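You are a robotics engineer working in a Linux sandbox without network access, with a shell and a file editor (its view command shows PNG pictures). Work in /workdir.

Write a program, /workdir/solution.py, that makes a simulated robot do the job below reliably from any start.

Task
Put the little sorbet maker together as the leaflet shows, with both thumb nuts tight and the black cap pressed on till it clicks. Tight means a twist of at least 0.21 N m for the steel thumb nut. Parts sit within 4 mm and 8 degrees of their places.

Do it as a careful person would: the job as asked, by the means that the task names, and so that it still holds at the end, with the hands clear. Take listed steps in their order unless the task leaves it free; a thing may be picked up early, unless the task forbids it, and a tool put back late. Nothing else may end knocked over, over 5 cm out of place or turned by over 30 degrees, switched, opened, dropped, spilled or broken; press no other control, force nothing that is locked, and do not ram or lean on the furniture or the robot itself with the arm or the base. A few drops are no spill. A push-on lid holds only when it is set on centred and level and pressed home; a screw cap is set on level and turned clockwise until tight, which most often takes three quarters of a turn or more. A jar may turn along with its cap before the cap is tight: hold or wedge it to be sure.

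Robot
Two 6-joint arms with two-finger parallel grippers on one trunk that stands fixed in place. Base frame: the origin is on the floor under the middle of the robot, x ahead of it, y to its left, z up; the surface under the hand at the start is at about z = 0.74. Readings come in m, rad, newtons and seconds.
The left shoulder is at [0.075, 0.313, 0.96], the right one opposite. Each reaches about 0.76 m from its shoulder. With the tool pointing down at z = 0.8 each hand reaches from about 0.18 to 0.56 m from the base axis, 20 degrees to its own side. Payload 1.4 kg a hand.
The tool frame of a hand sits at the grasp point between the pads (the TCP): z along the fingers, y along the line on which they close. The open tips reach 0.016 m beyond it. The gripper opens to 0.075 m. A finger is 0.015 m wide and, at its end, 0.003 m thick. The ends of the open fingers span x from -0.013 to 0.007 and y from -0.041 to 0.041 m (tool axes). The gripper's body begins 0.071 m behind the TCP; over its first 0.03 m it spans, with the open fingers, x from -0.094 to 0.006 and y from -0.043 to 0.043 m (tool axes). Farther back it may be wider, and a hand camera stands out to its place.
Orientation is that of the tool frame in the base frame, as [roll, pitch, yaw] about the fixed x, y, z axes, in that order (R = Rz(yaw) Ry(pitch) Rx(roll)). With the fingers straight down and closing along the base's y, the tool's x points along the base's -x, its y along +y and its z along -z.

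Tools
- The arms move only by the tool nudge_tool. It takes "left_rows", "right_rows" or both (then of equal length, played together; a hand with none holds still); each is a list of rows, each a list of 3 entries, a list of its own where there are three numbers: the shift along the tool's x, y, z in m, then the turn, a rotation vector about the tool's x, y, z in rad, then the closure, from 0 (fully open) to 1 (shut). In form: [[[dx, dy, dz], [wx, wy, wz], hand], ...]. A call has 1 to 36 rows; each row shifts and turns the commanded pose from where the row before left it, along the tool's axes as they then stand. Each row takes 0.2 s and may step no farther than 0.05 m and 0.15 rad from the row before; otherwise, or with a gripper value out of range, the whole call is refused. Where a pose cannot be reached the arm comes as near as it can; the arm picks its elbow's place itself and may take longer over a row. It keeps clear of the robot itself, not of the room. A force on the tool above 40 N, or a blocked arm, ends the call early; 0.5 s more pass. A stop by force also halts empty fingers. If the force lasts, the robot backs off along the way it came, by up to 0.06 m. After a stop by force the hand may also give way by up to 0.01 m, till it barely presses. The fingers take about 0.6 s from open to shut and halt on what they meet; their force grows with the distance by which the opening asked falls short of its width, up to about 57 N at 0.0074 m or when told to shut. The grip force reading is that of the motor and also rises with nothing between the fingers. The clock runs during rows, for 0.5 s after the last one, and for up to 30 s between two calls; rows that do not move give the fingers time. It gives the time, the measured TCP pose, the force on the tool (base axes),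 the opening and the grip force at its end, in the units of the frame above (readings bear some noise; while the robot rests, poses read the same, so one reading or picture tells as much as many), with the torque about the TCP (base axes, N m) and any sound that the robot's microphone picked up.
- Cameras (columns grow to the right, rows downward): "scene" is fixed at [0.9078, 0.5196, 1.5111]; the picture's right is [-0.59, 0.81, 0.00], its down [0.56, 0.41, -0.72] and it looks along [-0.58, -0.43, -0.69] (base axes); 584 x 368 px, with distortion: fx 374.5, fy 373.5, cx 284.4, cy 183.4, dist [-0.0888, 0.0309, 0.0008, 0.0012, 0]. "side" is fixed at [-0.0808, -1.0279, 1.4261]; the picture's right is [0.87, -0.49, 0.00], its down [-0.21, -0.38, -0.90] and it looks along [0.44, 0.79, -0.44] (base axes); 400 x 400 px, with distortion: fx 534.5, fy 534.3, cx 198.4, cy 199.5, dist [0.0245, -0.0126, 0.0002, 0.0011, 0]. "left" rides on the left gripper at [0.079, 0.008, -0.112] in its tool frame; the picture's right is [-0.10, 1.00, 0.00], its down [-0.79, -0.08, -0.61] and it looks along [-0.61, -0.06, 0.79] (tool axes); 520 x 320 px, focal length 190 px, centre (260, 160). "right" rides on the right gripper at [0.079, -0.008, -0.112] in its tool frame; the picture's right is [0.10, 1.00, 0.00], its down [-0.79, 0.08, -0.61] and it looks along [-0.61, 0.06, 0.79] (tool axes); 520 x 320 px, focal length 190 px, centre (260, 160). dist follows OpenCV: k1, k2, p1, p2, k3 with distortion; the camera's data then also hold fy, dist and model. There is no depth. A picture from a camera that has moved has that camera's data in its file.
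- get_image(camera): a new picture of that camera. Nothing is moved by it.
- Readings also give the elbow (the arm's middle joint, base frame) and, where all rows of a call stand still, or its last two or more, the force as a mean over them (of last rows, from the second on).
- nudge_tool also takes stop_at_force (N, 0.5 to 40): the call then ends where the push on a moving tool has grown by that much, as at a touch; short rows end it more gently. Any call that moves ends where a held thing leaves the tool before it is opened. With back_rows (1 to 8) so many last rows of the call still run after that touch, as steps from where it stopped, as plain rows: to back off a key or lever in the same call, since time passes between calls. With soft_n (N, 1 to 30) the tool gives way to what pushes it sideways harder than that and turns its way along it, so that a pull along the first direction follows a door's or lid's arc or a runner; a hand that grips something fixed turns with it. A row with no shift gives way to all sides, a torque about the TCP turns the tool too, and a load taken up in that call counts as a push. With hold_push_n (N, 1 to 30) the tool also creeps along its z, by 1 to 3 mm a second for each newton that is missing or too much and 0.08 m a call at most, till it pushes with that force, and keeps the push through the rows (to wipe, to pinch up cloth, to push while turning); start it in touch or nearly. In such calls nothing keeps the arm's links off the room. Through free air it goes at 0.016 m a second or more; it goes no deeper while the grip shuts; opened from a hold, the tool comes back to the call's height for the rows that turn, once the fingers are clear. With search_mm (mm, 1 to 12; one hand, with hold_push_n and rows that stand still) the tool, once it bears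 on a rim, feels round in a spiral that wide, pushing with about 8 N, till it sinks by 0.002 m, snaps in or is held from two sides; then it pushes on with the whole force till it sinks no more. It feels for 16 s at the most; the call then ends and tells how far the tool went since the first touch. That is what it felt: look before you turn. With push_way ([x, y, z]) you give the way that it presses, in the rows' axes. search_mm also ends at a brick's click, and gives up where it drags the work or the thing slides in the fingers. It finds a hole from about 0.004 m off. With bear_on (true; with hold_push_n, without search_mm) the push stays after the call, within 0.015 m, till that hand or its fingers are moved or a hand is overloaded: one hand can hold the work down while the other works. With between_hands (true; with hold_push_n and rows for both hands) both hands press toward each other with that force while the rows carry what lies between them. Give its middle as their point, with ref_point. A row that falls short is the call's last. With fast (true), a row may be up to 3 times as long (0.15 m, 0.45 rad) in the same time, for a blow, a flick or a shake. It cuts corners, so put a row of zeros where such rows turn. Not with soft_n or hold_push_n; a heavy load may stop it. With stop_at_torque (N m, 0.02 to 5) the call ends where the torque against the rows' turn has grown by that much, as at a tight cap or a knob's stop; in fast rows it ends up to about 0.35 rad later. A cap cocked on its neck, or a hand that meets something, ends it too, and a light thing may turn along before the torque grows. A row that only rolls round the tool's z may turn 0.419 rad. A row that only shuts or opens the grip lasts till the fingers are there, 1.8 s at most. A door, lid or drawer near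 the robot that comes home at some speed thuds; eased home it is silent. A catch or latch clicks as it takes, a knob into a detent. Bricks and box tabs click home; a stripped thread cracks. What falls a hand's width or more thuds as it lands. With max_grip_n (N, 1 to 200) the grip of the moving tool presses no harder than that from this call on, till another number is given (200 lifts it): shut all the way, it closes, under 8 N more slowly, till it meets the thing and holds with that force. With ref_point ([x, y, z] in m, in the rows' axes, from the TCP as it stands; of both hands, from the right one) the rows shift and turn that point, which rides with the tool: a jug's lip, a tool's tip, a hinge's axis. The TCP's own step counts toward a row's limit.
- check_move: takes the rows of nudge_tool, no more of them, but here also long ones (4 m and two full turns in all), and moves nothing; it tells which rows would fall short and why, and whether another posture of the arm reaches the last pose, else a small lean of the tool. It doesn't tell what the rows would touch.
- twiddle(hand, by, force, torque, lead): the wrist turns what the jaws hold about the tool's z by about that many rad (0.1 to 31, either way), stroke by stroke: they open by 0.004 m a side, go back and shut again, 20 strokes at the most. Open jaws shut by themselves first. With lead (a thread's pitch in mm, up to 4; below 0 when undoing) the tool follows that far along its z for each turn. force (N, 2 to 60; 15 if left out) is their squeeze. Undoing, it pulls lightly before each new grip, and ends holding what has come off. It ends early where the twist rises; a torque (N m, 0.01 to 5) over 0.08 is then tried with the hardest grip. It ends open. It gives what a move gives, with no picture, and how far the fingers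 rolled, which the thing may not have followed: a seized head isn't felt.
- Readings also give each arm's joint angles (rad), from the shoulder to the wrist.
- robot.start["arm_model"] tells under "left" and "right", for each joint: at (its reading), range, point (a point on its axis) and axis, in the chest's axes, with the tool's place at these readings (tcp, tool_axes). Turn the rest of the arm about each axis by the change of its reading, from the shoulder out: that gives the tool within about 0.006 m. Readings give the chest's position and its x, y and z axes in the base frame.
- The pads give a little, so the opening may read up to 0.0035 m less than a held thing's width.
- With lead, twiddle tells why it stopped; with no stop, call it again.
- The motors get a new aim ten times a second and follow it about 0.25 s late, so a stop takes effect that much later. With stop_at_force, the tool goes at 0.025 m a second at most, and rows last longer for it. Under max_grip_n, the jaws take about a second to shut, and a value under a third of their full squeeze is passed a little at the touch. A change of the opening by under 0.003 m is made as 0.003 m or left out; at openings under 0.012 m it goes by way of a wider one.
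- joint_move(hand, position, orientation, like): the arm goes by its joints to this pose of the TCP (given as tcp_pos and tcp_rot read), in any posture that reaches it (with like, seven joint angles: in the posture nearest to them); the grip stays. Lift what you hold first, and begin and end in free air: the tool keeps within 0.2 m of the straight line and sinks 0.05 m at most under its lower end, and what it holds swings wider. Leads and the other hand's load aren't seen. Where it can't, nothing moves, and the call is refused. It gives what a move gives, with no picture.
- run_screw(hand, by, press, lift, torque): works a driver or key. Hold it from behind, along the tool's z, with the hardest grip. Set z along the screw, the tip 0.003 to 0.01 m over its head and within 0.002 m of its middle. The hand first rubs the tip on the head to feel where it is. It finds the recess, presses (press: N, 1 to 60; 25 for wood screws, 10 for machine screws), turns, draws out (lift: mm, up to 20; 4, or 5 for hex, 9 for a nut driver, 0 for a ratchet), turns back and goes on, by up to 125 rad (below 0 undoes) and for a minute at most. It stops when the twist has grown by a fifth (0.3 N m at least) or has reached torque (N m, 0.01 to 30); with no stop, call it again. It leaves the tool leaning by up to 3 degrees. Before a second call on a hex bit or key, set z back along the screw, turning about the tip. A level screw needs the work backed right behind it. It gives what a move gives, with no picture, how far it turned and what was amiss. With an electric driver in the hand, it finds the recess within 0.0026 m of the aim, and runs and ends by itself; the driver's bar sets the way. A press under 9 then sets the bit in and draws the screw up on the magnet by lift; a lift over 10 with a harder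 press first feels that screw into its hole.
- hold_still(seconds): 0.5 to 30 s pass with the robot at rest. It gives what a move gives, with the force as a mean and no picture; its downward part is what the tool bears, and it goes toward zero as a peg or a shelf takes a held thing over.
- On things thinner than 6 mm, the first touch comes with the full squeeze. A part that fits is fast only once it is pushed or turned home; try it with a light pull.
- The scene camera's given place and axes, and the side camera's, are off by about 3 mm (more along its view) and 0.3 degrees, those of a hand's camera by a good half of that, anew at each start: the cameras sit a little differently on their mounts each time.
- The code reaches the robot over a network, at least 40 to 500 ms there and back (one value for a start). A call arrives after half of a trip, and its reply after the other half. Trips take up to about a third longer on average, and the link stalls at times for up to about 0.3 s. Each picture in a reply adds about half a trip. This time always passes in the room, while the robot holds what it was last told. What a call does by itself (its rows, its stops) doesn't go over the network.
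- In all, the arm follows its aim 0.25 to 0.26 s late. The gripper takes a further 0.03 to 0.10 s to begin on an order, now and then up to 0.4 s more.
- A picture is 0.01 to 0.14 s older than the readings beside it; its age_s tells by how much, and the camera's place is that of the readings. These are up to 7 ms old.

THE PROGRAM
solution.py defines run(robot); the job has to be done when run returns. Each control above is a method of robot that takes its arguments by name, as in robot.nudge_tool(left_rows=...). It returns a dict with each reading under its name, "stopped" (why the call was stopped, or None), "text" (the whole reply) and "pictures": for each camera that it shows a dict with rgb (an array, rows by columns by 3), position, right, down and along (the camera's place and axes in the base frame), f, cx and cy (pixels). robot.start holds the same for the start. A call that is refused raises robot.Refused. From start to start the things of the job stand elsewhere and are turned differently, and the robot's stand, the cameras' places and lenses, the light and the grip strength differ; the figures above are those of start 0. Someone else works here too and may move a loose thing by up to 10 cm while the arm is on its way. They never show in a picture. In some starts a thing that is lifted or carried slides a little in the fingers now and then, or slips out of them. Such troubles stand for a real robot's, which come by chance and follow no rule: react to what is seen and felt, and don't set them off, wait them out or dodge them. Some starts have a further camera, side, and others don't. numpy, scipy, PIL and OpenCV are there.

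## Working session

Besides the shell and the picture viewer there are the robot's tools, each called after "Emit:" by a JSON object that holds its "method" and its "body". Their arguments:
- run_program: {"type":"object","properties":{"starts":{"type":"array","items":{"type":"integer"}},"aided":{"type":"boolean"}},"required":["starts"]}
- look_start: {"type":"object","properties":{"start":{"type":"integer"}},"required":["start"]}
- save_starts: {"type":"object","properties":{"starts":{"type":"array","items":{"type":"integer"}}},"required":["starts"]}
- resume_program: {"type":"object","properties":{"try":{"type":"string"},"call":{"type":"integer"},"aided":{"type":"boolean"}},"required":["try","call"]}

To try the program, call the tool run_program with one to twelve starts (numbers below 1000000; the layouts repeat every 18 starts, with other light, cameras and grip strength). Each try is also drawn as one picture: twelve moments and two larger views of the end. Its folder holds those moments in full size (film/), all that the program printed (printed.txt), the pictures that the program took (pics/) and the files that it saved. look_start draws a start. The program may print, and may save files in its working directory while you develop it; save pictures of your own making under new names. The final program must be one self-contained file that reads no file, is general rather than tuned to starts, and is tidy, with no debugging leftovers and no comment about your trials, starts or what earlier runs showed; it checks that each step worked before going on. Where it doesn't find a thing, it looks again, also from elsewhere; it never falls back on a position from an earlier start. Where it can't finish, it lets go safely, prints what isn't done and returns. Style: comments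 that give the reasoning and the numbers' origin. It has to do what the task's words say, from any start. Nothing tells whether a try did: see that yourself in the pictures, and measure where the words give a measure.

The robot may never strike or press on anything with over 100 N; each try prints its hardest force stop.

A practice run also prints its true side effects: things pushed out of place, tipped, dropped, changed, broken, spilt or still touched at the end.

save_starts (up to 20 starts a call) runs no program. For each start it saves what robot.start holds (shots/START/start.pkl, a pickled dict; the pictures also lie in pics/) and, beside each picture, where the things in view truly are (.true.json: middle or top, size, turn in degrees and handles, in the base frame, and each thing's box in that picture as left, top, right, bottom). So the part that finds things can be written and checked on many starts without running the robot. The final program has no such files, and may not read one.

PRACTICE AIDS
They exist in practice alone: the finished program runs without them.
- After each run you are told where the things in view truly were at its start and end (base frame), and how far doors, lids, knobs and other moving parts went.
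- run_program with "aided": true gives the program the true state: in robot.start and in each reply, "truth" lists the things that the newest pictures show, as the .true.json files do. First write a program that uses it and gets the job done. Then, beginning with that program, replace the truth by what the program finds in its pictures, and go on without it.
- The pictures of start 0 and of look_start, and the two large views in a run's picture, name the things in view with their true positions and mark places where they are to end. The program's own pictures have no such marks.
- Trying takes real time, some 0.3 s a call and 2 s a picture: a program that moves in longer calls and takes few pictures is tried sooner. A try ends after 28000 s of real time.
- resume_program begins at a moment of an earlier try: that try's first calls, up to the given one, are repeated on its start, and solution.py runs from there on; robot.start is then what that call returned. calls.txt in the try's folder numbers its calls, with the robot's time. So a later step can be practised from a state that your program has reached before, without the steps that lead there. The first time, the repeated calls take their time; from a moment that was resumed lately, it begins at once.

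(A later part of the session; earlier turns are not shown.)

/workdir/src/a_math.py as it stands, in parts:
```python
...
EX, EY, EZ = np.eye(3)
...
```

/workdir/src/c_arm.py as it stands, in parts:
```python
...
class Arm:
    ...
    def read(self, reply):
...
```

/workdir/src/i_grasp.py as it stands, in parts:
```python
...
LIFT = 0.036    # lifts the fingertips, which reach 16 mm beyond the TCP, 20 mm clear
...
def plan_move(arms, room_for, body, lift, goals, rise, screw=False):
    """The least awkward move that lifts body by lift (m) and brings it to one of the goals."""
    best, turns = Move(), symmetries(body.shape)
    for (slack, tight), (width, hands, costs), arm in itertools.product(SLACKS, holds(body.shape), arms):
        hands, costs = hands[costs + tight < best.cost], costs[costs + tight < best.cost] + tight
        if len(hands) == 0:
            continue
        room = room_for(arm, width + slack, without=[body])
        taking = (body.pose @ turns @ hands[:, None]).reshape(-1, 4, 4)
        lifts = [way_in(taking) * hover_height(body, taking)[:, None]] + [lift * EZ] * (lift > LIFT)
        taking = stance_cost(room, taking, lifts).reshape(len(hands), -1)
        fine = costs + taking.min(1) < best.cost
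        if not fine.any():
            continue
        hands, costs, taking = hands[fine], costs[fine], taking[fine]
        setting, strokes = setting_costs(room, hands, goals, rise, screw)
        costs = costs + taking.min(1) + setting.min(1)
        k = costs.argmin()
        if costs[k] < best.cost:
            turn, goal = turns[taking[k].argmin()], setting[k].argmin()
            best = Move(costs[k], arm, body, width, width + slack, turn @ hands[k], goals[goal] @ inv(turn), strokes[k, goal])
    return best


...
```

```bash
cd /workdir; sed -n 290,500p src/k_job.py; cat rec.py t9.py mock.py build.sh dev.py
```

```text
    def feel_for(self, fitting, shape, height):
        """Rub the part on the entry in a widening spiral, so that it drops in where it is nearly in line."""
        arm = fitting.arm
        # The arm gives 5 mm a newton sideways, so the part's own spiral is some millimetres narrower.
        rows = np.arange(1, 61)
        radius = np.interp(rows, [0, 6, 54, 60], [0, 0.002, 0.008, 0])
        twist = (0.12 if fitting.step.shape is CRANK else 0.02) * np.sin(0.47 * rows) * np.minimum(radius / 0.004, 1)
        circles = shift(radius[:, None] * np.c_[np.cos(0.8 * rows), np.sin(0.8 * rows), 0 * rows])
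        path = arm.reach(circles @ fitting.at(shape, height) @ spin(2, twist) @ inv(arm.grip))
        arm.run(path, np.outer(np.interp(rows, [0, 3, 57, 60], [0, 2.5, 2.5, 0]), arm.pressing()))
        print('  felt', fmt(difference(arm.pose @ arm.grip, fitting.at(shape, height))))  #dbg
        return self.sink(fitting, shape, height)

    def enter(self, fitting, shape, height, play):
        """Bring the held part past one entry; tells if that worked."""
        arm, step = fitting.arm, fitting.step
        if fitting.above(shape, height) > 0.025:
            arm.run(arm.straight(fitting.hand(shape, height + HOVER + 0.012)))
        if not play:
            if step.entries[0][:2] == (shape, height):
                self.arrive(arm, fitting.hand(shape, height + HOVER), 0.012 * EZ)
            return self.sink(fitting, shape, height) or self.feel_for(fitting, shape, height)
        for _ in range(2):
            self.arrive(arm, fitting.hand(shape, height + HOVER), 0.012 * EZ)
            self.measure(arm, arm.held)
            self.trim(arm, apply(arm.grip, step.probes), apply(fitting.at(shape, height), step.probes), 0.5 * play)
            if self.dip(fitting, shape, height) or self.feel_for(fitting, shape, height):
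                return True
        return False

    def insert(self, fitting):
        """Carry the held part over its place and lower it through all entries."""
        arm, step = fitting.arm, fitting.step
        self.park(self.other(arm))
        self.check_grip(arm, self.approach(arm, arm.reach(fitting.hand(PAIL, step.top)), fitting.pail))
        self.go(arm, arm.reach(fitting.hand(PAIL, step.top)))
        arm.resync()
        for _ in range(2):
            self.bring_observer(fitting)
            self.measure(arm, arm.held)
            if all(self.enter(fitting, *entry) for entry in step.entries):
                return
            arm.run(arm.straight(fitting.hand(PAIL, step.top)))
        raise Trouble(f"the {step.shape.name} does not go in")

    def screw(self, fitting, move):
        """Run a nut down its stud stroke by stroke, till it is tight."""
        arm, seat = fitting.arm, fitting.step.height
        height = np.clip(seat + fitting.above(PAIL, seat), seat, THREAD)

        def angle():
            """How far the hand has turned clockwise from the start of its stroke."""
            return (heading(fitting.at(PAIL, seat)) - heading(arm.pose @ arm.grip) + FLAT) % (6 * FLAT) - FLAT

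        def arc(end, pace, pitch=PITCH):
            angles = np.linspace(angle(), end, 2 + int(abs(end - angle()) / pace))
            over = np.maximum(height - seat - pitch * (angles - angles[0]) / (6 * FLAT), 0)
            return arm.reach(shift(np.outer(over, EZ)) @ fitting.at(PAIL, seat) @ spin(2, -angles) @ inv(arm.grip))

        # It takes about 6 turns; the first stroke also presses the nut on its thread.
        for stroke in range(int(9 * 6 * FLAT / move.stroke)):
            if angle() > move.stroke - 10 * DEG:
                arm.grip = inv(move.hand)
                back = arc((angle() + 10 * DEG) % FLAT - 10 * DEG, 0.14, 0)
                arm.play_rows(arm.finger_rows(move.width + 0.016) + arm.rows([*back, back[-1]]) + arm.finger_rows(0))
                self.look(arm)  #dbg
            start, path = angle(), arc(move.stroke, 0.11 if height > seat + 1.5 * PITCH else 0.06)
            force = np.interp(range(len(path)), [0, 2, len(path) - 3, len(path) - 1], [0, 2, 2, 0]) * (stroke == 0)
            stopped = arm.follow(path, np.outer(force, arm.pressing()), stop_at_torque=0.2, max_grip_n=20)
            height -= PITCH * (angle() - start) / (6 * FLAT)
            print('   stroke', stroke, round(start / DEG), round(angle() / DEG), 'h', fmt(height), fmt(arm.q - arm.goal), 'off', fmt((arm.pose @ arm.grip)[:3, 3] - fitting.at(PAIL, height)[:3, 3]), 'tq', fmt(arm.torque), 'open', arm.opening, arm.reply[arm.side + '_grasp_force'])  #dbg
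            if stopped and self.tighten(arm, arc, angle):
                return
        raise Trouble("a nut does not get tight")

    def tighten(self, arm, arc, angle):
        arm.play_rows(arm.finger_rows(0), max_grip_n=200)
        return arm.follow(arc(angle() + 15 * DEG, 0.008), stop_at_torque=0.4)

    def press(self, fitting):
        """Push the held cap down, harder and harder, till it clicks."""
        arm = fitting.arm
        arm.run(arm.straight(fitting.hand(CRANK, 0.019), 0.004))
        down, force, clicked = arm.pressing(), 0, False
        while force < 36 and not clicked:
            arm.run([arm.goal] * 4, np.outer(force + np.arange(1, 5), down))
            force, clicked = force + 4, "click" in arm.reply["text"]
            print('  press', force, fmt(fitting.above(CRANK, 0.019)), fmt(difference(arm.pose, arm.target)), fmt(arm.force, 1))  #dbg
        arm.run([arm.goal] * 4, np.outer(force * np.array([0.7, 0.4, 0.2, 0]), down))
        if not clicked:
            raise Trouble("the cap has not clicked")

    def place(self, move, step, started):
        """Bring the held part to its seat, unless it is started there already; fasten it, let go and check it."""
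        arm, fitting = move.arm, Fitting(self, move, step)
        if started:
            self.bring_observer(fitting)
        else:
            self.insert(fitting)
        try:
            if step.shape is NUT:
                self.screw(fitting, move)
            elif step.shape is CAP:
                self.press(fitting)
            else:
                arm.run(arm.straight(fitting.hand(PAIL, step.height - 0.003), 0.004))
            print('  seat', fmt(difference(arm.pose @ arm.grip, fitting.at(PAIL, step.height))), fmt(arm.force, 1))  #dbg
        finally:
            self.release(arm, move.width + 0.016)
        self.measure(arm, move.body)
        self.settle(move.body, fitting)

    # ---- Choosing what to do next ----
    def started(self, body, step):
        """Whether a nut or the cap is on its pin already, so that it must not be pulled at."""
        miss = difference(inv(self.part(PAIL).pose) @ body.pose, step.seats[0])
        return body.shape in (NUT, CAP) and norm(miss[:2]) < 0.005 and abs(miss[2]) < 0.011 and tilt(body.pose) < 0.2

    def lift_for(self, body, step):
        """How far a part has to be lifted; one that has caught in the pail must go back past all entries."""
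        x, y, z = apply(inv(self.part(PAIL).pose), body.position)
        return max(LIFT, step.top - z) if np.hypot(x, y) < 0.075 or z > 0.1 else LIFT

    def move_to_seat(self, body, step):
        return plan_move(self.arms, self.room, body, self.lift_for(body, step), self.part(PAIL).pose @ step.seats,
                         step.top - step.height, step.shape is NUT)

    def move_aside(self, body, step):
        """A move to a spot on the table from which the part can then be taken to its seat."""
        for poses in itertools.islice(free_spots(body.shape, self.part(BENCH), self.but(body)), 8):
            move, pose = plan_move(self.arms, self.room, body, self.lift_for(body, step), poses, LIFT), body.pose
            if move.arm:
                body.pose = move.goal
                useful, body.pose = self.move_to_seat(body, step).arm, pose
                if useful:
                    return move
        return Move()

    def move_held(self, arm, goals, rise, screw=False):
        """The best move to one of the goals with the hold that the arm has."""
        opening, hand = arm.opening + 0.016, inv(arm.grip)
        costs, strokes = setting_costs(self.room(arm, opening, [arm.held]), hand[None], goals, rise, screw)
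        k = costs.argmin()
        return Move(costs[0, k], arm, arm.held, arm.opening, opening, hand, goals[k], strokes[0, k]) if costs[0, k] < np.inf else Move()

    def put_aside(self, arm):
        self.park(self.other(arm))
        for poses in free_spots(arm.held.shape, self.part(BENCH), self.but(arm.held)):
            if (move := self.move_held(arm, poses, LIFT)).arm:
                return self.set_down(move)
        raise DeadEnd(f"there is no room to set the {arm.held.shape.name} down")

    def advance(self, step, keep_hold):
        """Make one move toward the end of a step."""
        bodies = [body for body in self.things if body.shape is step.shape and body not in self.assembled]
        for body in self.but(*(arm.held for arm in self.arms)):
            if body.lost and (body.shape in (PAIL, CAN, DASHER) or all(each.lost for each in bodies) and body in bodies):
                self.locate(body)
        for arm in self.arms:
            if arm.held:
                move = self.move_held(arm, self.part(PAIL).pose @ step.seats, step.top - step.height, step.shape is NUT)
                return self.place(move, step, False) if move.arm and keep_hold else self.put_aside(arm)
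        for arm in self.arms:
            self.park(arm)
        bodies = [body for body in bodies if self.started(body, step)] or [body for body in bodies if not body.lost]
        move = min((self.move_to_seat(body, step) for body in bodies), key=lambda move: move.cost)
        direct = move.arm is not None
        if not direct:
            move = min((self.move_aside(body, step) for body in bodies), key=lambda move: move.cost)
        if not move.arm:
            raise DeadEnd(f"no way was found to take the {step.shape.name}")
        print(step.shape.name, move.arm.side, round(move.cost, 1), 'direct', direct, 'width', fmt(move.width), 'pitch', round(np.arccos(-(move.goal @ move.hand)[2, 2]) / DEG), 't', move.arm.reply['t'])  #dbg
        body = move.body
        started, lift = direct and self.started(body, step), self.lift_for(body, step)
        if started:
            body.pose = min(body.pose @ symmetries(body.shape), key=lambda T: (heading(move.goal) - heading(T)) % (2 * np.pi))
        self.grasp(move, step.mass)
        if not started:
            self.lift(move.arm, lift)
        return self.place(move, step, started) if direct else self.set_down(move)

    def back_off(self):
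        """After a trouble: open empty fingers, and raise the hands straight up out of the work."""
        for arm in self.arms:
            if arm.held and arm.opening < 0.0025:
                arm.held.lost, arm.held, arm.load = True, None, NO_LOAD
            arm.freeze()
            if not arm.held and arm.closure > 0.9:
                arm.play_rows(arm.finger_rows(arm.opening + 0.016))
            room = self.room(arm)
            lowest = apply(arm.pose, room.hand[:, :3])[:, 2].min()
            path = arm.solve(line(arm.target, shift(0, 0, max(self.ceiling() + 0.01 - lowest, 0)) @ arm.target), arm.play)
            arm.follow(list(itertools.takewhile(lambda q: joint_room(q) > 0.02 and room.gap(q)[0] > -0.01, path)))

    def do(self, step):
        count, keep_hold, reason = len(self.assembled), False, f"the {step.shape.name} cannot be held right"
        for _ in range(8):
            try:
                self.advance(step, keep_hold)
            except Trouble as trouble:
                print("Trouble:", trouble, 't', max(a.reply['t'] for a in self.arms))  #dbg
                # If only the pail has moved, the hold on the part is as good as before.
                reason, keep_hold = trouble, self.part(PAIL).lost
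                self.back_off()
            if len(self.assembled) > count:
                return
        raise DeadEnd(reason)


import pickle as _pk, time as _tm, traceback as _tb, os as _os, builtins as _bi
_LOG=[]; _SHOTS=[]
def print(*a,**k):
    if not _LOG: _LOG.append(open('log.txt','w',buffering=1))
    _bi.print(*a,**k,file=_LOG[0])
_PARTS={'little sorbet pail':'pail','little cream can':'can','little dasher':'dasher','can lid':'lid','iron bridge':'bridge','little crank':'crank','steel thumb nut':'nut','shaft cap':'cap'}
class Recorder:
    def __init__(s, robot): s._r=robot; s.start=robot.start; s.Refused=robot.Refused; s.n=0; s.known=set(); s.f=open('log.pks','wb'); _pk.dump(robot.start,s.f)
    def __getattr__(s, name):
        def call(**kw):
            try: r=getattr(s._r,name)(**kw)
            except s.Refused as e: print('REFUSED',name,e); raise
            s.n+=1; _pk.dump((name,kw,r),s.f); s.f.flush()
            if name=='get_image':
                for t in r.get('truth',[]):
                    key=(t['name'],tuple(t['centre']),t['yaw'],t['tilt'])
                    if t['name'] in _PARTS and key not in s.known:
                        s.known.add(key); print('      T',s.n,_PARTS[t['name']],t['centre'],t['yaw'],t['tilt'],t['foot_top_z'])
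            return r
        return call
_SH={s.name:s for s in (BENCH,PAIL,CAN,DASHER,LID,BRIDGE,NUT,CRANK,CAP,UNSEEN.shape)}
_CL={c.__name__:c for c in (Arm,Body,View,Move,Shape,Job,Fitting,Step)}
class _P(_pk.Pickler):
    def persistent_id(s,o):
        if isinstance(o,Recorder): return ('robot',)
        if isinstance(o,Shape) and _SH.get(o.name) is o: return ('shape',o.name)
        if isinstance(o,type) and _CL.get(o.__name__) is o: return ('class',o.__name__)
def _load(path,robot=None):
    class U(_pk.Unpickler):
        def persistent_load(s,p): return robot if p[0]=='robot' else _SH[p[1]] if p[0]=='shape' else _CL[p[1]]
    return U(open(path,'rb')).load()
def _light(v):
    v=copy.copy(v); v.field=v.tints=v.colour=None; return v
def record(views,bodies,others,cameras=None):
    if not _SHOTS: _SHOTS.append(open('shots.pks','wb')); _SHOTS.append(0)
    views=[_light(v) for v in views[-4:]]
    for v in views:
        v.arm=copy.copy(v.arm); v.arm.reply=v.arm.held=None; v.rgb=cv2.imencode('.png',v.rgb)[1]; v.clear=cv2.imencode('.png',v.clear)[1]
    _P(_SHOTS[0]).dump((views,bodies,others,cameras)); _SHOTS[0].flush(); _SHOTS[1]+=1
    _LOG[0].write('[%d]'%(_SHOTS[1]-1))
def checkpoint(job,tag,*more):
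    job.calls=job.robot.n; job.more=more; keep=job.last_view; job.last_view={a:_light(v) for a,v in keep.items()}
    _P(open(f'state_{tag}.pkl','wb')).dump(job); job.last_view=keep
    print('== checkpoint',tag,'call',job.robot.n,'t',max(a.reply['t'] for a in job.arms),'real %.0f'%(_tm.time()-_T0))
def restore(robot,path):
    job=_load(path,robot); robot.n=job.calls
    return job
_T0=_tm.time()

def _tighten(self, arm, arc, angle):
    self.variant += 1
    grip = [20, 200, 32][self.variant % 3]
    print('  tighten grip', grip, 'axis', fmt(arm.pose[:3, 2], 1))
    self.look(arm)
    arm.play_rows(arm.finger_rows(0), max_grip_n=grip)
    a0, o0 = angle(), arm.opening
    path = arc(a0 + 24 * DEG, 0.5 * DEG); path = path[:len(path) // 3 * 3].reshape(-1, 3, 6)
    rate = (path[-1, -1] - path[0, 0]) / (24 * DEG); top = 0
    for k, part in enumerate(path):
        stopped = arm.follow(part)
        work = (STIFFNESS * (arm.goal - arm.q)) @ rate; top = max(top, arm.torque[2])
        print('    tight %.1f %.1f work %.2f' % (1.5 * k + 1, (angle() - a0) / DEG, work), fmt(arm.goal - arm.q), 'tq', fmt(arm.torque), fmt(arm.force, 1), 'open', arm.opening, arm.reply[arm.side + '_grasp_force'])
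        if k % 2: self.look(arm)
        if stopped or arm.opening > o0 + 0.0012 or work > 1.3: break
    arm.freeze(); arm.follow([arm.goal] * 2); self.look(arm)
    return stopped or work > 0.3 or arm.opening > o0 + 0.0012
Job.tighten = _tighten
def run(robot):
    robot=Recorder(robot); J=Job(robot)
    print(_os.getcwd()); J.variant=int(abs(robot.start['left_tcp_pos'][0])*1e4)
    try:
        J.survey(); checkpoint(J,'survey')
        for k,step in enumerate(STEPS):
            try: J.do(step)
            except DeadEnd as t:
                print('FAILED',t)
                if step.shape is not NUT or any(a.held for a in J.arms): break
            checkpoint(J,f'{k}{step.shape.name}')
        for a in J.arms: J.park(a)
        J.look(J.arms[0])
    except Exception: print(_tb.format_exc())
"""Kinematic stand-in for the robot, to run the job's logic offline: python3 mock.py main.py layout..."""
import os; os.environ['OMP_NUM_THREADS']=os.environ['OPENBLAS_NUM_THREADS']='1'
import sys; sys.path.insert(0,'/workdir')
import devlib, dev
from devlib import *
G=dev.__dict__
class Fake:
    Refused=ValueError
    def __init__(s,J):
        s.J=J; s.cmd={a.side:forward(a.side,a.q) for a in J.arms}; s.open={h:.075 for h in s.cmd}; s.t=0; s.calls=s.rows=s.pics=0; s.turn=0; s.start=None; s.width=.02; s.pushes=0; s.low=1
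    def reply(s,stopped=None,text=''):
        r=dict(stopped=stopped,text=text,t=round(s.t,1))
        for a in s.J.arms:
            h=a.side; q=inverse(h,s.cmd[h]); assert joint_room(q)>-0.02,('out of reach',h,q)
            q=q-a.bias-FRICTION_LAG*a.way+gravity_torque(joint_frames(h,q),a.load,np.zeros(5))/STIFFNESS
            if s.pushes and a.held: q=a.goal
            T=forward(h,q)
            r.update({h+'_tcp_pos':T[:3,3],h+'_tcp_rot':Rotation.from_matrix(T[:3,:3]).as_euler('xyz'),h+'_opening':s.open[h],h+'_ft_force':[0,0,0],h+'_ft_torque':[0,0,0],h+'_grasp_force':0,h+'_joint angles':[0]*7})
        return r
    def nudge_tool(s,left_rows=None,right_rows=None,stop_at_torque=None,**kw):
        h='left' if left_rows else 'right'; rows=left_rows or right_rows; assert 1<=len(rows)<=36; s.calls+=1; s.t+=.6
        arm=s.J.arms[h=='right']; s.pushes=s.pushes+1 if 'press' in [f.name for f in __import__('traceback').extract_stack()] else 0
        for d,w,c in rows:
            assert norm(np.array(d))<=.05 and norm(np.array(w))<=.15 and 0<=c<=1; s.rows+=1; s.t+=.2
            old=s.cmd[h]; s.cmd[h]=old@moved(np.eye(4),np.r_[d,w]); s.open[h]=max(.075*(1-c),s.width)
            if stop_at_torque:
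                s.turn-=difference(s.cmd[h],old)[5]
                if s.turn>6.1*2*np.pi: s.turn-=.03; return s.reply('stopped: torque')
        return s.reply(text='click' if s.pushes==5 else '')
    def joint_move(s,hand,position,orientation,like):
        s.calls+=1; s.t+=.9; s.cmd[hand]=make_pose(position,Rotation.from_euler('xyz',orientation).as_matrix()); return s.reply()
def one(s):
    S,V,tr=survey_of(RUNS[s],'lev'); J=Job.__new__(Job); J.__dict__.update(S.__dict__); R=J.robot=Fake(J); J.assembled=[J.part(PAIL)]; out=[]
    for a in J.arms: a.robot=R; a.skew=np.zeros(6); J.last_view[a]=[v for v in V if v.arm is a][0]; a.read(R.reply())
    def look(arm):
        R.pics+=1; v=J.imagine(arm,arm.q); v.opening=arm.opening; v.clear=cv2.erode(v.free_mask(4),np.ones((5,5)),borderValue=0); v.blockers=[arm_as_body(J.other(arm))]; J.last_view[arm]=v; return v
    J.look=look; G['search']=lambda views,shape,poses,shifts,others=():(poses[len(poses)//2],.5)
    G['print']=(lambda *a:out.append(' '.join(map(str,a)))) 
    g=J.grasp
    def grasp(move,mass): R.width=max(move.width-.001,.004); R.turn=0; g(move,mass)
    J.grasp=grasp; t0=time.process_time(); o=[]
    for step in STEPS:
        try: J.do(step); o.append(step.shape.name+' %.0f'%R.t)
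        except DeadEnd as e: o.append('FAILED %s'%e); b=[b for b in J.things if b.shape is step.shape and b not in J.assembled][0]; b.base=J.part(PAIL); b.expected=step.seats[0]; b.spread=[1e-3]*6; b.pose=b.base.pose@b.expected; J.assembled.append(b)
    open(f'tmp/mock{s}.txt','w').write('\n'.join(out))
    return '%2d '%s+' | '.join(o)+' calls %d rows %d pics %d cpu %.0f'%(R.calls,R.rows,R.pics,time.process_time()-t0)+''.join('\n     '+l for l in out if l.startswith('Trouble'))
if __name__=='__main__': print('\n'.join(pmap(one,[int(x) for x in sys.argv[1:]] or RUNS)))
#!/bin/bash
# build.sh mains... : solution.py = src/*.py + mains
cat src/*.py "$@" > solution.py; python3 -m py_compile solution.py
import glob
for _f in sorted(glob.glob('/workdir/src/*.py')): exec(compile(open(_f).read(),_f,'exec'))
import pickle,sys,time,json
np.set_printoptions(precision=4, suppress=True, linewidth=170)
```

```bash
cd /workdir; python3 - <<'E'
p='src/i_grasp.py'; s=open(p).read()
s=s.replace("+ [lift * EZ] * (lift > LIFT)","+ ([lift * EZ] if lift > LIFT else [])")
open(p,'w').write(s)
E
time python3 mock.py 7 10 2>&1 | tail -30; cat devlib.py sub.py
```

```text
     Trouble: the crank does not sit right t 2977.4
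     Trouble: the crank does not sit right t 3044.4
     Trouble: the crank does not sit right t 3109.8
     Trouble: the crank does not sit right t 3174.8
     Trouble: the crank does not sit right t 3242.2
10 FAILED the can does not sit right | FAILED the dasher does not sit right | lid 1160 | FAILED no way was found to take the bridge | nut 2084 | nut 2327 | crank 2462 | cap 2524 calls 944 rows 9610 pics 318 cpu 101
     Trouble: the can does not sit right t 53.8
     Trouble: the can does not sit right t 125.2
     Trouble: the can does not sit right t 196.0
     Trouble: the can does not sit right t 267.8
     Trouble: the can does not sit right t 340.2
     Trouble: the can does not sit right t 413.8
     Trouble: the can does not sit right t 484.2
     Trouble: the can does not sit right t 556.4
     Trouble: the dasher does not sit right t 615.4
     Trouble: the dasher does not sit right t 671.2
     Trouble: the dasher does not sit right t 726.6
     Trouble: the dasher does not sit right t 784.2
     Trouble: the dasher does not sit right t 844.0
     Trouble: the dasher does not sit right t 900.8
     Trouble: the dasher does not sit right t 956.6
     Trouble: the dasher does not sit right t 1012.0
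     Trouble: the lid does not sit right t 1092.0
     Trouble: the bridge does not sit right t 1240.2
     Trouble: the bridge does not sit right t 1314.8
     Trouble: the bridge does not sit right t 1388.8
     Trouble: the bridge does not sit right t 1462.2
     Trouble: the bridge does not sit right t 1536.8
     Trouble: the nut does not sit right t 1807.6
     Trouble: the crank does not sit right t 2395.1
from dev import *
import types,os
def arms_of(st):
    rb=types.SimpleNamespace(start=st); return {h:Arm(rb,h) for h in('left','right')}
def load9(path):
    st,log=pickle.load(open(path,'rb')); A=arms_of(st); V=[]
    for l in log:
        a=A[l['h']]
        if 'cmd' in l:
            a.read(l['r']); a.play=np.sign(l['cmd'][0]-np.array(l['r'][l['h']+'_joint angles'])[[0,1,3,4,5,6]])*([-1,1,1,1,1,-1] if l['h']=='left' else [1,1,1,1,-1,1])
        else: a.play=l['play']; a.opening=l['opening']
        v=View(a,l['pic']); v.tag=l.get('tag',''); v.l=l; V.append(v)
    return st,A,V
def calibrated(path,redo=False):
    st,A,V=load9(path); c=path.replace('log.pkl','cal.pkl')
    if redo or not os.path.exists(c):
        t=time.time();n=calibrate(list(A.values()),V,[find_features(v) for v in V]); print(path,time.time()-t,n)
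        pickle.dump(([a.errors for a in A.values()],[v.rest for v in V]),open(c,'wb'))
    e,r=pickle.load(open(c,'rb'))
    for a,x in zip(A.values(),e): a.errors=x
    for v,x in zip(V,r): v.rest=x; v.place(x)
    return st,A,V
def truth(st):
    tr={}
    for t in st['truth']: tr.setdefault(t['name'],[]).append(t)
    return tr
def overlay(view,bodies,scale=4,box=None,others=(),draw=True,pad=10,size=None):
    im=view.rgb[...,::-1]; P=[visible_edges(view,b,[o for o in (*bodies,*others) if o is not b])[1] for b in bodies]
    if box is None:
        a=np.vstack(P) if sum(map(len,P)) else np.array([[0,0],[519,319]]); lo=np.maximum(a.min(0)-pad,0).astype(int); hi=np.minimum(a.max(0)+pad,[520,320]).astype(int)
    else: lo,hi=np.array(box[:2]),np.array(box[2:])
    if size: scale=size/max(hi-lo)
    im=cv2.resize(im[lo[1]:hi[1],lo[0]:hi[0]],None,fx=scale,fy=scale,interpolation=cv2.INTER_CUBIC)
    if draw:
        for p,c in zip(P,[(255,0,255),(255,255,0),(0,255,255),(0,0,255)]*5):
            for u in (p-lo+0.5)*scale-0.5: cv2.circle(im,tuple(np.round(u*4).astype(int)),3,c,-1,cv2.LINE_AA,2)
    return cv2.rotate(im,cv2.ROTATE_180)
def montage(ims,cols,path='tmp/a.png'):
    H=max(i.shape[0] for i in ims);W=max(i.shape[1] for i in ims)
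    ims=[cv2.copyMakeBorder(i,0,H-i.shape[0],0,W-i.shape[1],0) for i in ims]
    while len(ims)%cols: ims.append(np.zeros_like(ims[0]))
    cv2.imwrite(path,np.vstack([np.hstack(ims[i:i+cols]) for i in range(0,len(ims),cols)]))
def crop(view,c,r,size=400):
    u,d=view.project(np.array(c)); k=r/d*view.f
    M=np.array([[-2*k/size,0,u[0]+k],[0,-2*k/size,u[1]+k]])
    return cv2.warpAffine(view.rgb[...,::-1],M,(size,size),flags=cv2.INTER_CUBIC|cv2.WARP_INVERSE_MAP)
def dimfit(views,maker,params,pose,free=None,reaches=(4,3,2,2,1.5,1.5,1,1,0.8,0.8,0.8),spread=None,others=(),sig=3.0,verbose=True):
    """fit pose + dimensions; maker(**params)->Shape"""
    params=dict(params); free=list(params) if free is None else free; p0=dict(params); n=len(free)
    spread=np.r_[[0.01]*3,[0.01,0.01,0.1]] if spread is None else np.array(spread)
    stiff=np.r_[spread,[sig]*n,np.tile(VIEW_SPREAD,len(views))]**-2.0
    rests=np.zeros((len(views),6)); pose0=pose
    for reach in reaches:
        S=maker(**params); H=np.diag(stiff); g=stiff*np.r_[difference(pose,pose0),[params[k]-p0[k] for k in free],rests.ravel()]
        Sd=[]
        for k in free:
            for d in (1e-3,-1e-3):
                s=maker(**{**params,k:params[k]+d})
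                if len(s.points)==len(S.points): break
            Sd.append((s,d))
        fo=to=0
        for k,v in enumerate(views):
            v.place(v.rest+rests[k]); b=Body(S,pose)
            pts,px,nr,w=visible_edges(v,b,others)
            if len(pts)==0: continue
            eye=apply(inv(pose),v.camera[:3,3]); allp=S.edges_from(eye)[0]
            from scipy.spatial import cKDTree
            idx=cKDTree(apply(pose,allp)).query(pts)[1]
            off,s=edge_offsets(v,px,nr,reach); fo+=w@(s*np.exp(-.5*(off/.7)**2)); to+=w.sum()
            w=w*s/(1+(off/reach)**2)**2/(0.5*reach)**2
            bp=(nr[:,None]@v.by_point(pts))[:,0]
            J=np.zeros((len(pts),len(stiff))); J[:,:3]=bp; J[:,3:6]=np.cross(pts-pose[:3,3],bp)
            for j,(sd,d) in enumerate(Sd):
                q=sd.edges_from(eye)[0]
                if len(q)==len(allp): J[:,6+j]=(((q-allp)[idx]/d@pose[:3,:3].T)*bp).sum(1)
            J[:,6+n+6*k:6+n+6*k+6]=np.c_[-bp,-np.cross(pts-v.camera[:3,3],bp)]
            H+=J.T*w@J; g-=J.T@(w*off)
        C=np.linalg.inv(H); st=-C@g; pose=moved(pose,st[:6])
        for j,k in enumerate(free): params[k]+=st[6+j]
        rests+=st[6+n:].reshape(-1,6)
    for k,v in enumerate(views): v.place(v.rest+rests[k])
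    sd=np.sqrt(np.diag(C))
    if verbose: print('pos',pose[:3,3],'yaw %.1f tilt %.1f score %.2f'%(heading(pose)/DEG,tilt(pose)/DEG,fo/to),' '.join('%s=%.2f(%.2f)'%(k,params[k],sd[6+j]) for j,k in enumerate(free)))
    return Body(maker(**params),pose),params
def ortho(V,z,x0,x1,y0,y1,step=0.001,n=None):
    X,Y=np.meshgrid(np.arange(x1,x0,-step),np.arange(y1,y0,-step),indexing='ij'); P=np.dstack([X,Y,0*X+z]); S=[]
    for v in V:
        px,d=v.project(P); ok=(sample(v.clear,px)>.99)&(d>0.05)&(d<0.55)
        if ok.mean()>0.05: S.append(np.where(ok[...,None],sample(v.rgb,px).astype(np.float32),np.nan))
    import warnings; warnings.simplefilter('ignore')
    return np.nan_to_num(np.nanmedian(S,0)).astype(np.uint8)[...,::-1].copy()
def layout(s):
    out={}
    for f in glob.glob(f'/workdir/shots/{s}/pics/*.true.json'):
        j=json.load(open(f)); j=j if isinstance(j,list) else j.get('things',j)
        for t in j:
            l=out.setdefault(t['name'],[])
            if not any(np.allclose(t['centre'],u['centre']) for u in l): l.append(t)
    return out
NAMES={'little sorbet pail':PAIL,'little cream can':CAN,'little dasher':DASHER,'can lid':LID,'iron bridge':BRIDGE,'little crank':CRANK,'steel thumb nut':NUT,'shaft cap':CAP}
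def middle(S): return (S.points.min(0)+S.points.max(0))/2 if S is not CAP else np.array([0,0,.01])
def sub(path,*pairs):
    s=open(path).read()
    for a,b in pairs:
        assert s.count(a)==1,(path,s.count(a),a); s=s.replace(a,b)
    open(path,'w').write(s)
def survey_of(run,stage='cal'):
    """Scene + calibrated survey views of a recorded run"""
    st,log=pickle.load(open(f'/workdir/runs/{run}/log.pkl','rb')); meta=pickle.load(open(f'/workdir/runs/{run}/views.pkl','rb'))
    S=Scene(types.SimpleNamespace(start=st)); A={a.side:a for a in S.arms}; V=[]; tr={}
    pics=[(r,log[i-1][2]) for i,(n,k,r) in enumerate(log) if n=='get_image']
    for (side,play,op),(r,before) in zip(meta,pics):
        a=A[side]; a.read(before); a.play,a.opening=play,op; V.append(View(a,r['pictures'][side]))
        for t in r.get('truth',[]):
            l=tr.setdefault(t['name'],[])
            if not any(np.allclose(t['centre'],u['centre'],atol=.003) for u in l): l.append(t)
    c=f'/workdir/runs/{run}/{stage}.pkl'
    if stage=='cal' and not os.path.exists(c):
        S.tracks=calibrate(S.arms,V[:24]); save_stage(run,stage,S,V)
    e,r,S.tracks,things=pickle.load(open(c,'rb'))
    for a in S.arms: a.skew=np.mean([v.skew for v in V if v.arm is a],0)
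    for v in V: v.q=v.arm.angles(v.reading)
    for a,x in zip(S.arms,e): a.errors=x.copy(); a.q=a.goal=PARK*MIRROR[a.side]; a.aim=forward(a.side,a.q)
    for v,x in zip(V,r): v.rest=x; v.place(x)
    S.things=[]; S.hazards=[]
    for n,P,sc in things: b=Body(SHAPES[n],P); b.score=sc; S.things.append(b)
    return S,V,tr
SHAPES={s.name:s for s in [BENCH,*NAMES.values()]}
def save_stage(run,stage,S,V):
    pickle.dump(([a.errors for a in S.arms],[v.rest for v in V],S.tracks,[(b.shape.name,b.pose,b.score) for b in S.things if b.shape.name!='unseen']),open(f'/workdir/runs/{run}/{stage}.pkl','wb'))
RUNS={int(p.split('start')[1]):os.path.basename(p) for p in glob.glob('/workdir/runs/01[123]_start*')}
RUNS=dict(sorted(RUNS.items()))
def tname(S): return [k for k in NAMES if NAMES[k] is S][0]
def miss(b,tr):
    d=[apply(b.pose,middle(b.shape))-t['centre'] for t in tr.get(tname(b.shape),[])]
    return min(d,key=norm) if d else np.ones(3)
def pmap(f,xs):
    import multiprocessing as mp
    cv2.setNumThreads(1)
    with mp.Pool(2) as p: return p.map(f,list(xs),1)
def _dev_unpickle(path,robot=None):
    SH={s.name:s for s in (BENCH,PAIL,CAN,DASHER,LID,BRIDGE,NUT,CRANK,CAP,UNSEEN.shape)}
    class U(pickle.Unpickler):
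        def persistent_load(s,p): return robot if p[0]=='robot' else SH[p[1]] if p[0]=='shape' else globals()[p[1]]
    return U(open(path,'rb')).load()
def revive(v):
    v.clear=np.uint8(v.clear>0)*np.uint8(255)
    smooth = cv2.GaussianBlur(v.rgb.astype(np.float32), (0, 0), 0.6)
    v.colour = cv2.cvtColor(smooth, cv2.COLOR_RGB2YCrCb) * np.float32([1, 1.5, 1.5])
    r, g, b = np.moveaxis(smooth, 2, 0)
    v.tints = np.uint8(255*np.clip(np.dstack([14 * (g - r) / (r + g + 20) - 0.7, 8 * (r - 2.2 * g) / (r + g + b + 20) - 0.25, 2.5 - smooth.max(2) / 35]), 0, 1))
    v.field = cv2.GaussianBlur(edge_field(v.colour, v.faint) * (v.clear>0)[..., None], (0, 0), 0.8)
def shots_of(run):
    S=_dev_unpickle(f'/workdir/runs/{run}/shots.pkl')
    for s in S:
        for v in s[0]: revive(v)
    return S
def state_of(run,tag,st=None):
    return _dev_unpickle(f'/workdir/runs/{run}/state_{tag}.pkl')
def views_of(J,log,lo,hi):
    """rebuild the Views of calls lo..hi (1-based) with the calibration of the checkpoint J"""
    A={a.side:a for a in J.arms}; V=[]; before=None
    for i,(n,k,r) in enumerate(log[:hi],1):
        if n!='get_image': before=r if isinstance(r,dict) else before
        elif i>=lo and k['camera'] in A:
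            for a in A.values(): a.read({**before,'text':'','stopped':None})
            a=A[k['camera']]; a.play=np.zeros(6); v=View(a,r['pictures'][a.side]); v.blockers=[arm_as_body(J.other(a))]; v.call=i; v.truth=r.get('truth'); V.append(v)
    return V
def sub(path,*pairs):
    s=open(path).read()
    for a,b in pairs:
        assert s.count(a)==1,(path,s.count(a),a); s=s.replace(a,b)
    open(path,'w').write(s)
def between(path,a,b,new):
    s=open(path).read(); assert s.count(a)==1,(path,s.count(a),a); i=s.index(a); j=s.index(b,i+1) if b else len(s)
    open(path,'w').write(s[:i]+new+s[j:])
real	2m1.289s
user	3m40.451s
sys	0m1.161s
```

```bash
cd /workdir; head -60 tmp/mock10.txt | cut -c1-220
```

```text
can right 0.2 direct True width 2.0 pitch 24 t 0
  sighted can [0.0, 0.0, 0.0, 0.0, 0.0, 0.0] 0.69 210
  sighted pail [0.0, 0.0, 0.0, 0.0, 0.0, 0.0] 0.7 557
  sighted dasher [0.0, 0.0, 0.0, 0.0, 0.0, 0.0] 0.69 243
  sighted can [0.0, 0.0, 0.0, 0.0, 0.0, 0.0] 0.7 451
   arrive [-0.0, 0.0, -0.0, -0.1, 0.5, 0.0] [0.1, 0.5, -0.3, 0.2, 0.2, 0.1] [0.0, 0.0, -0.1, 0.1, -0.0, 0.0]
  at pick [0.0, -0.0, 0.0] [-0.0, 0.0, -0.0, 0.0, 0.3, 0.1]
  closed [-0.0, 0.0, -0.0, 0.0, 0.3, 0.1] 0.004 0
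  lifted [-0.6, -0.3, -0.2, -0.8, 3.2, 0.0] 0.004 [0, 0, 0]
  grip [0.0, 0.0, 0.0, 0.0, 0.0, 0.0] 0.69 229 0.004
  sighted pail [0.0, 0.0, 0.0, 0.0, 0.0, 0.0] 0.69 145
  grip [0.0, 0.0, 0.0, 0.0, 0.0, 0.0] 0.69 224 0.004
  observer options 50 [-0.33  0.89 -0.33  1.26 -0.73 -0.88] [-34.4, 223.4, 236.0] 1.0
  grip [0.0, 0.0, 0.0, 0.0, 0.0, 0.0] 0.69 220 0.004
  sighted pail [0.0, 0.0, 0.0, 0.0, 0.0, 0.0] 0.69 186
  measured can [0.0, 0.0, 0.0, 0.0, 0.0, 0.0] 0.69 269 [0.1, 2.9, 163.9, 5.4, 7.2, -255.7]
  measured pail [0.0, 0.0, 0.0, 0.0, 0.0, 0.0] 0.7 730 ([409.0, -147.5, 738.9], 0.0, [0.0, 0.0, 0.0, 0.0, 0.0, 0.0])
   arrive [-0.7, -0.3, -0.3, -2.1, 2.7, -0.2] [0.3, 0.3, 0.1, 3.0, -0.8, 0.3] [-0.1, -0.1, -0.1, -0.8, 0.1, -0.1]
  grip [0.0, 0.0, 0.0, 0.0, 0.0, 0.0] 0.69 175 0.004
  sighted pail [0.0, 0.0, 0.0, 0.0, 0.0, 0.0] 0.7 451
  measured can [0.0, 0.0, 0.0, 0.0, 0.0, 0.0] 0.69 273 [0.5, 2.4, 34.3, 2.3, 4.3, -255.4]
  measured pail [0.0, 0.0, 0.0, 0.0, 0.0, 0.0] 0.7 995 ([409.0, -147.5, 738.9], 0.0, [0.0, 0.0, 0.0, 0.0, 0.0, 0.0])
    trim [[-5.6, 1.1]] [4.5]
    trim [[-2.2, -0.4]] [5.0]
    trim [[-1.8, -0.6]] [4.8]
    trim [[-1.7, -0.7]] [4.5]
    trim [[-1.8, -0.6]] [4.1]
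    trim [[-1.8, -0.7]] [3.9]
    trim [[-1.8, -0.6]] [3.5]
    trim [[-1.9, -0.7]] [3.2]
    trim [[-1.9, -0.6]] [2.9]
  dip pail 30.0 [[-6.1, -3.0, -6.4]] [0, 0, 0]
  seat [-1.3, -1.0, -3.5, -2.0, 3.3, -2.5] [0, 0, 0]
  sighted pail [0.0, 0.0, 0.0, 0.0, 0.0, 0.0] 0.7 456
  measured can [0.0, 0.0, 0.0, 0.0, 0.0, 0.0] 0.69 365 [-1.1, 1.1, 10.5, 2.7, 2.8, -264.3]
  measured pail [0.0, 0.0, 0.0, 0.0, 0.0, 0.0] 0.7 1027 ([409.0, -147.5, 738.9], 0.0, [0.0, 0.0, 0.0, 0.0, 0.0, 0.0])
  released at [-1.1, 1.1, -3.5, 3.0, 2.4, -2.5]
Trouble: the can does not sit right t 53.8
can right 0.4 direct True width 2.0 pitch 24 t 69.2
  sighted can [0.0, 0.0, 0.0, 0.0, 0.0, 0.0] 0.69 213
  sighted pail [0.0, 0.0, 0.0, 0.0, 0.0, 0.0] 0.69 318
  sighted can [0.0, 0.0, 0.0, 0.0, 0.0, 0.0] 0.7 438
   arrive [-0.0, 0.0, -0.0, 0.2, -0.4, -0.6] [0.2, -0.5, 0.7, -0.8, -0.3, 0.8] [-0.1, -0.1, -0.2, -8.9, -0.3, -0.1]
  at pick [-0.0, -0.1, 0.0] [0.0, 0.1, -0.0, 0.1, 0.2, 0.7]
  closed [0.0, 0.1, -0.0, 0.1, 0.2, 0.7] 0.004 0
  lifted [-0.9, -0.4, -0.5, -2.2, 4.2, -1.3] 0.004 [0, 0, 0]
  grip [0.0, 0.0, 0.0, 0.0, 0.0, 0.0] 0.69 230 0.004
  sighted pail [0.0, 0.0, 0.0, 0.0, 0.0, 0.0] 0.69 150
  grip [0.0, 0.0, 0.0, 0.0, 0.0, 0.0] 0.69 226 0.004
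  observer options 48 [-0.41  0.58  0.18  0.83 -0.74 -1.44] [-71.4, 181.5, 246.7] 1.0
  grip [0.0, 0.0, 0.0, 0.0, 0.0, 0.0] 0.69 223 0.004
  sighted pail [0.0, 0.0, 0.0, 0.0, 0.0, 0.0] 0.69 190
  measured can [0.0, 0.0, 0.0, 0.0, 0.0, 0.0] 0.69 275 [-1.3, 2.6, 163.7, 7.8, 6.7, -522.9]
  measured pail [0.0, 0.0, 0.0, 0.0, 0.0, 0.0] 0.7 752 ([409.0, -147.5, 738.9], 0.0, [0.0, 0.0, 0.0, 0.0, 0.0, 0.0])
   arrive [-0.9, -0.3, -0.4, -1.9, 4.0, -0.1] [0.2, 0.6, -0.0, 3.9, 0.1, 0.5] [-0.1, -0.1, -0.3, -9.8, -0.4, -0.4]
  grip [0.0, 0.0, 0.0, 0.0, 0.0, 0.0] 0.69 185 0.004
  sighted pail [0.0, 0.0, 0.0, 0.0, 0.0, 0.0] 0.7 428
  measured can [0.0, 0.0, 0.0, 0.0, 0.0, 0.0] 0.69 291 [-0.9, 1.9, 34.1, 4.3, 3.9, -522.0]
  measured pail [0.0, 0.0, 0.0, 0.0, 0.0, 0.0] 0.7 953 ([409.0, -147.5, 738.9], 0.0, [0.0, 0.0, 0.0, 0.0, 0.0, 0.0])
    trim [[-4.6, -1.8]] [4.2]
```

```bash
cd /workdir; ./build.sh rec.py t9.py; wc -l solution.py; free -m
```

```text
2309 solution.py
               total        used        free      shared  buff/cache   available
Mem:            3984         370        3473          13         363        3614
Swap:              0           0           0
```

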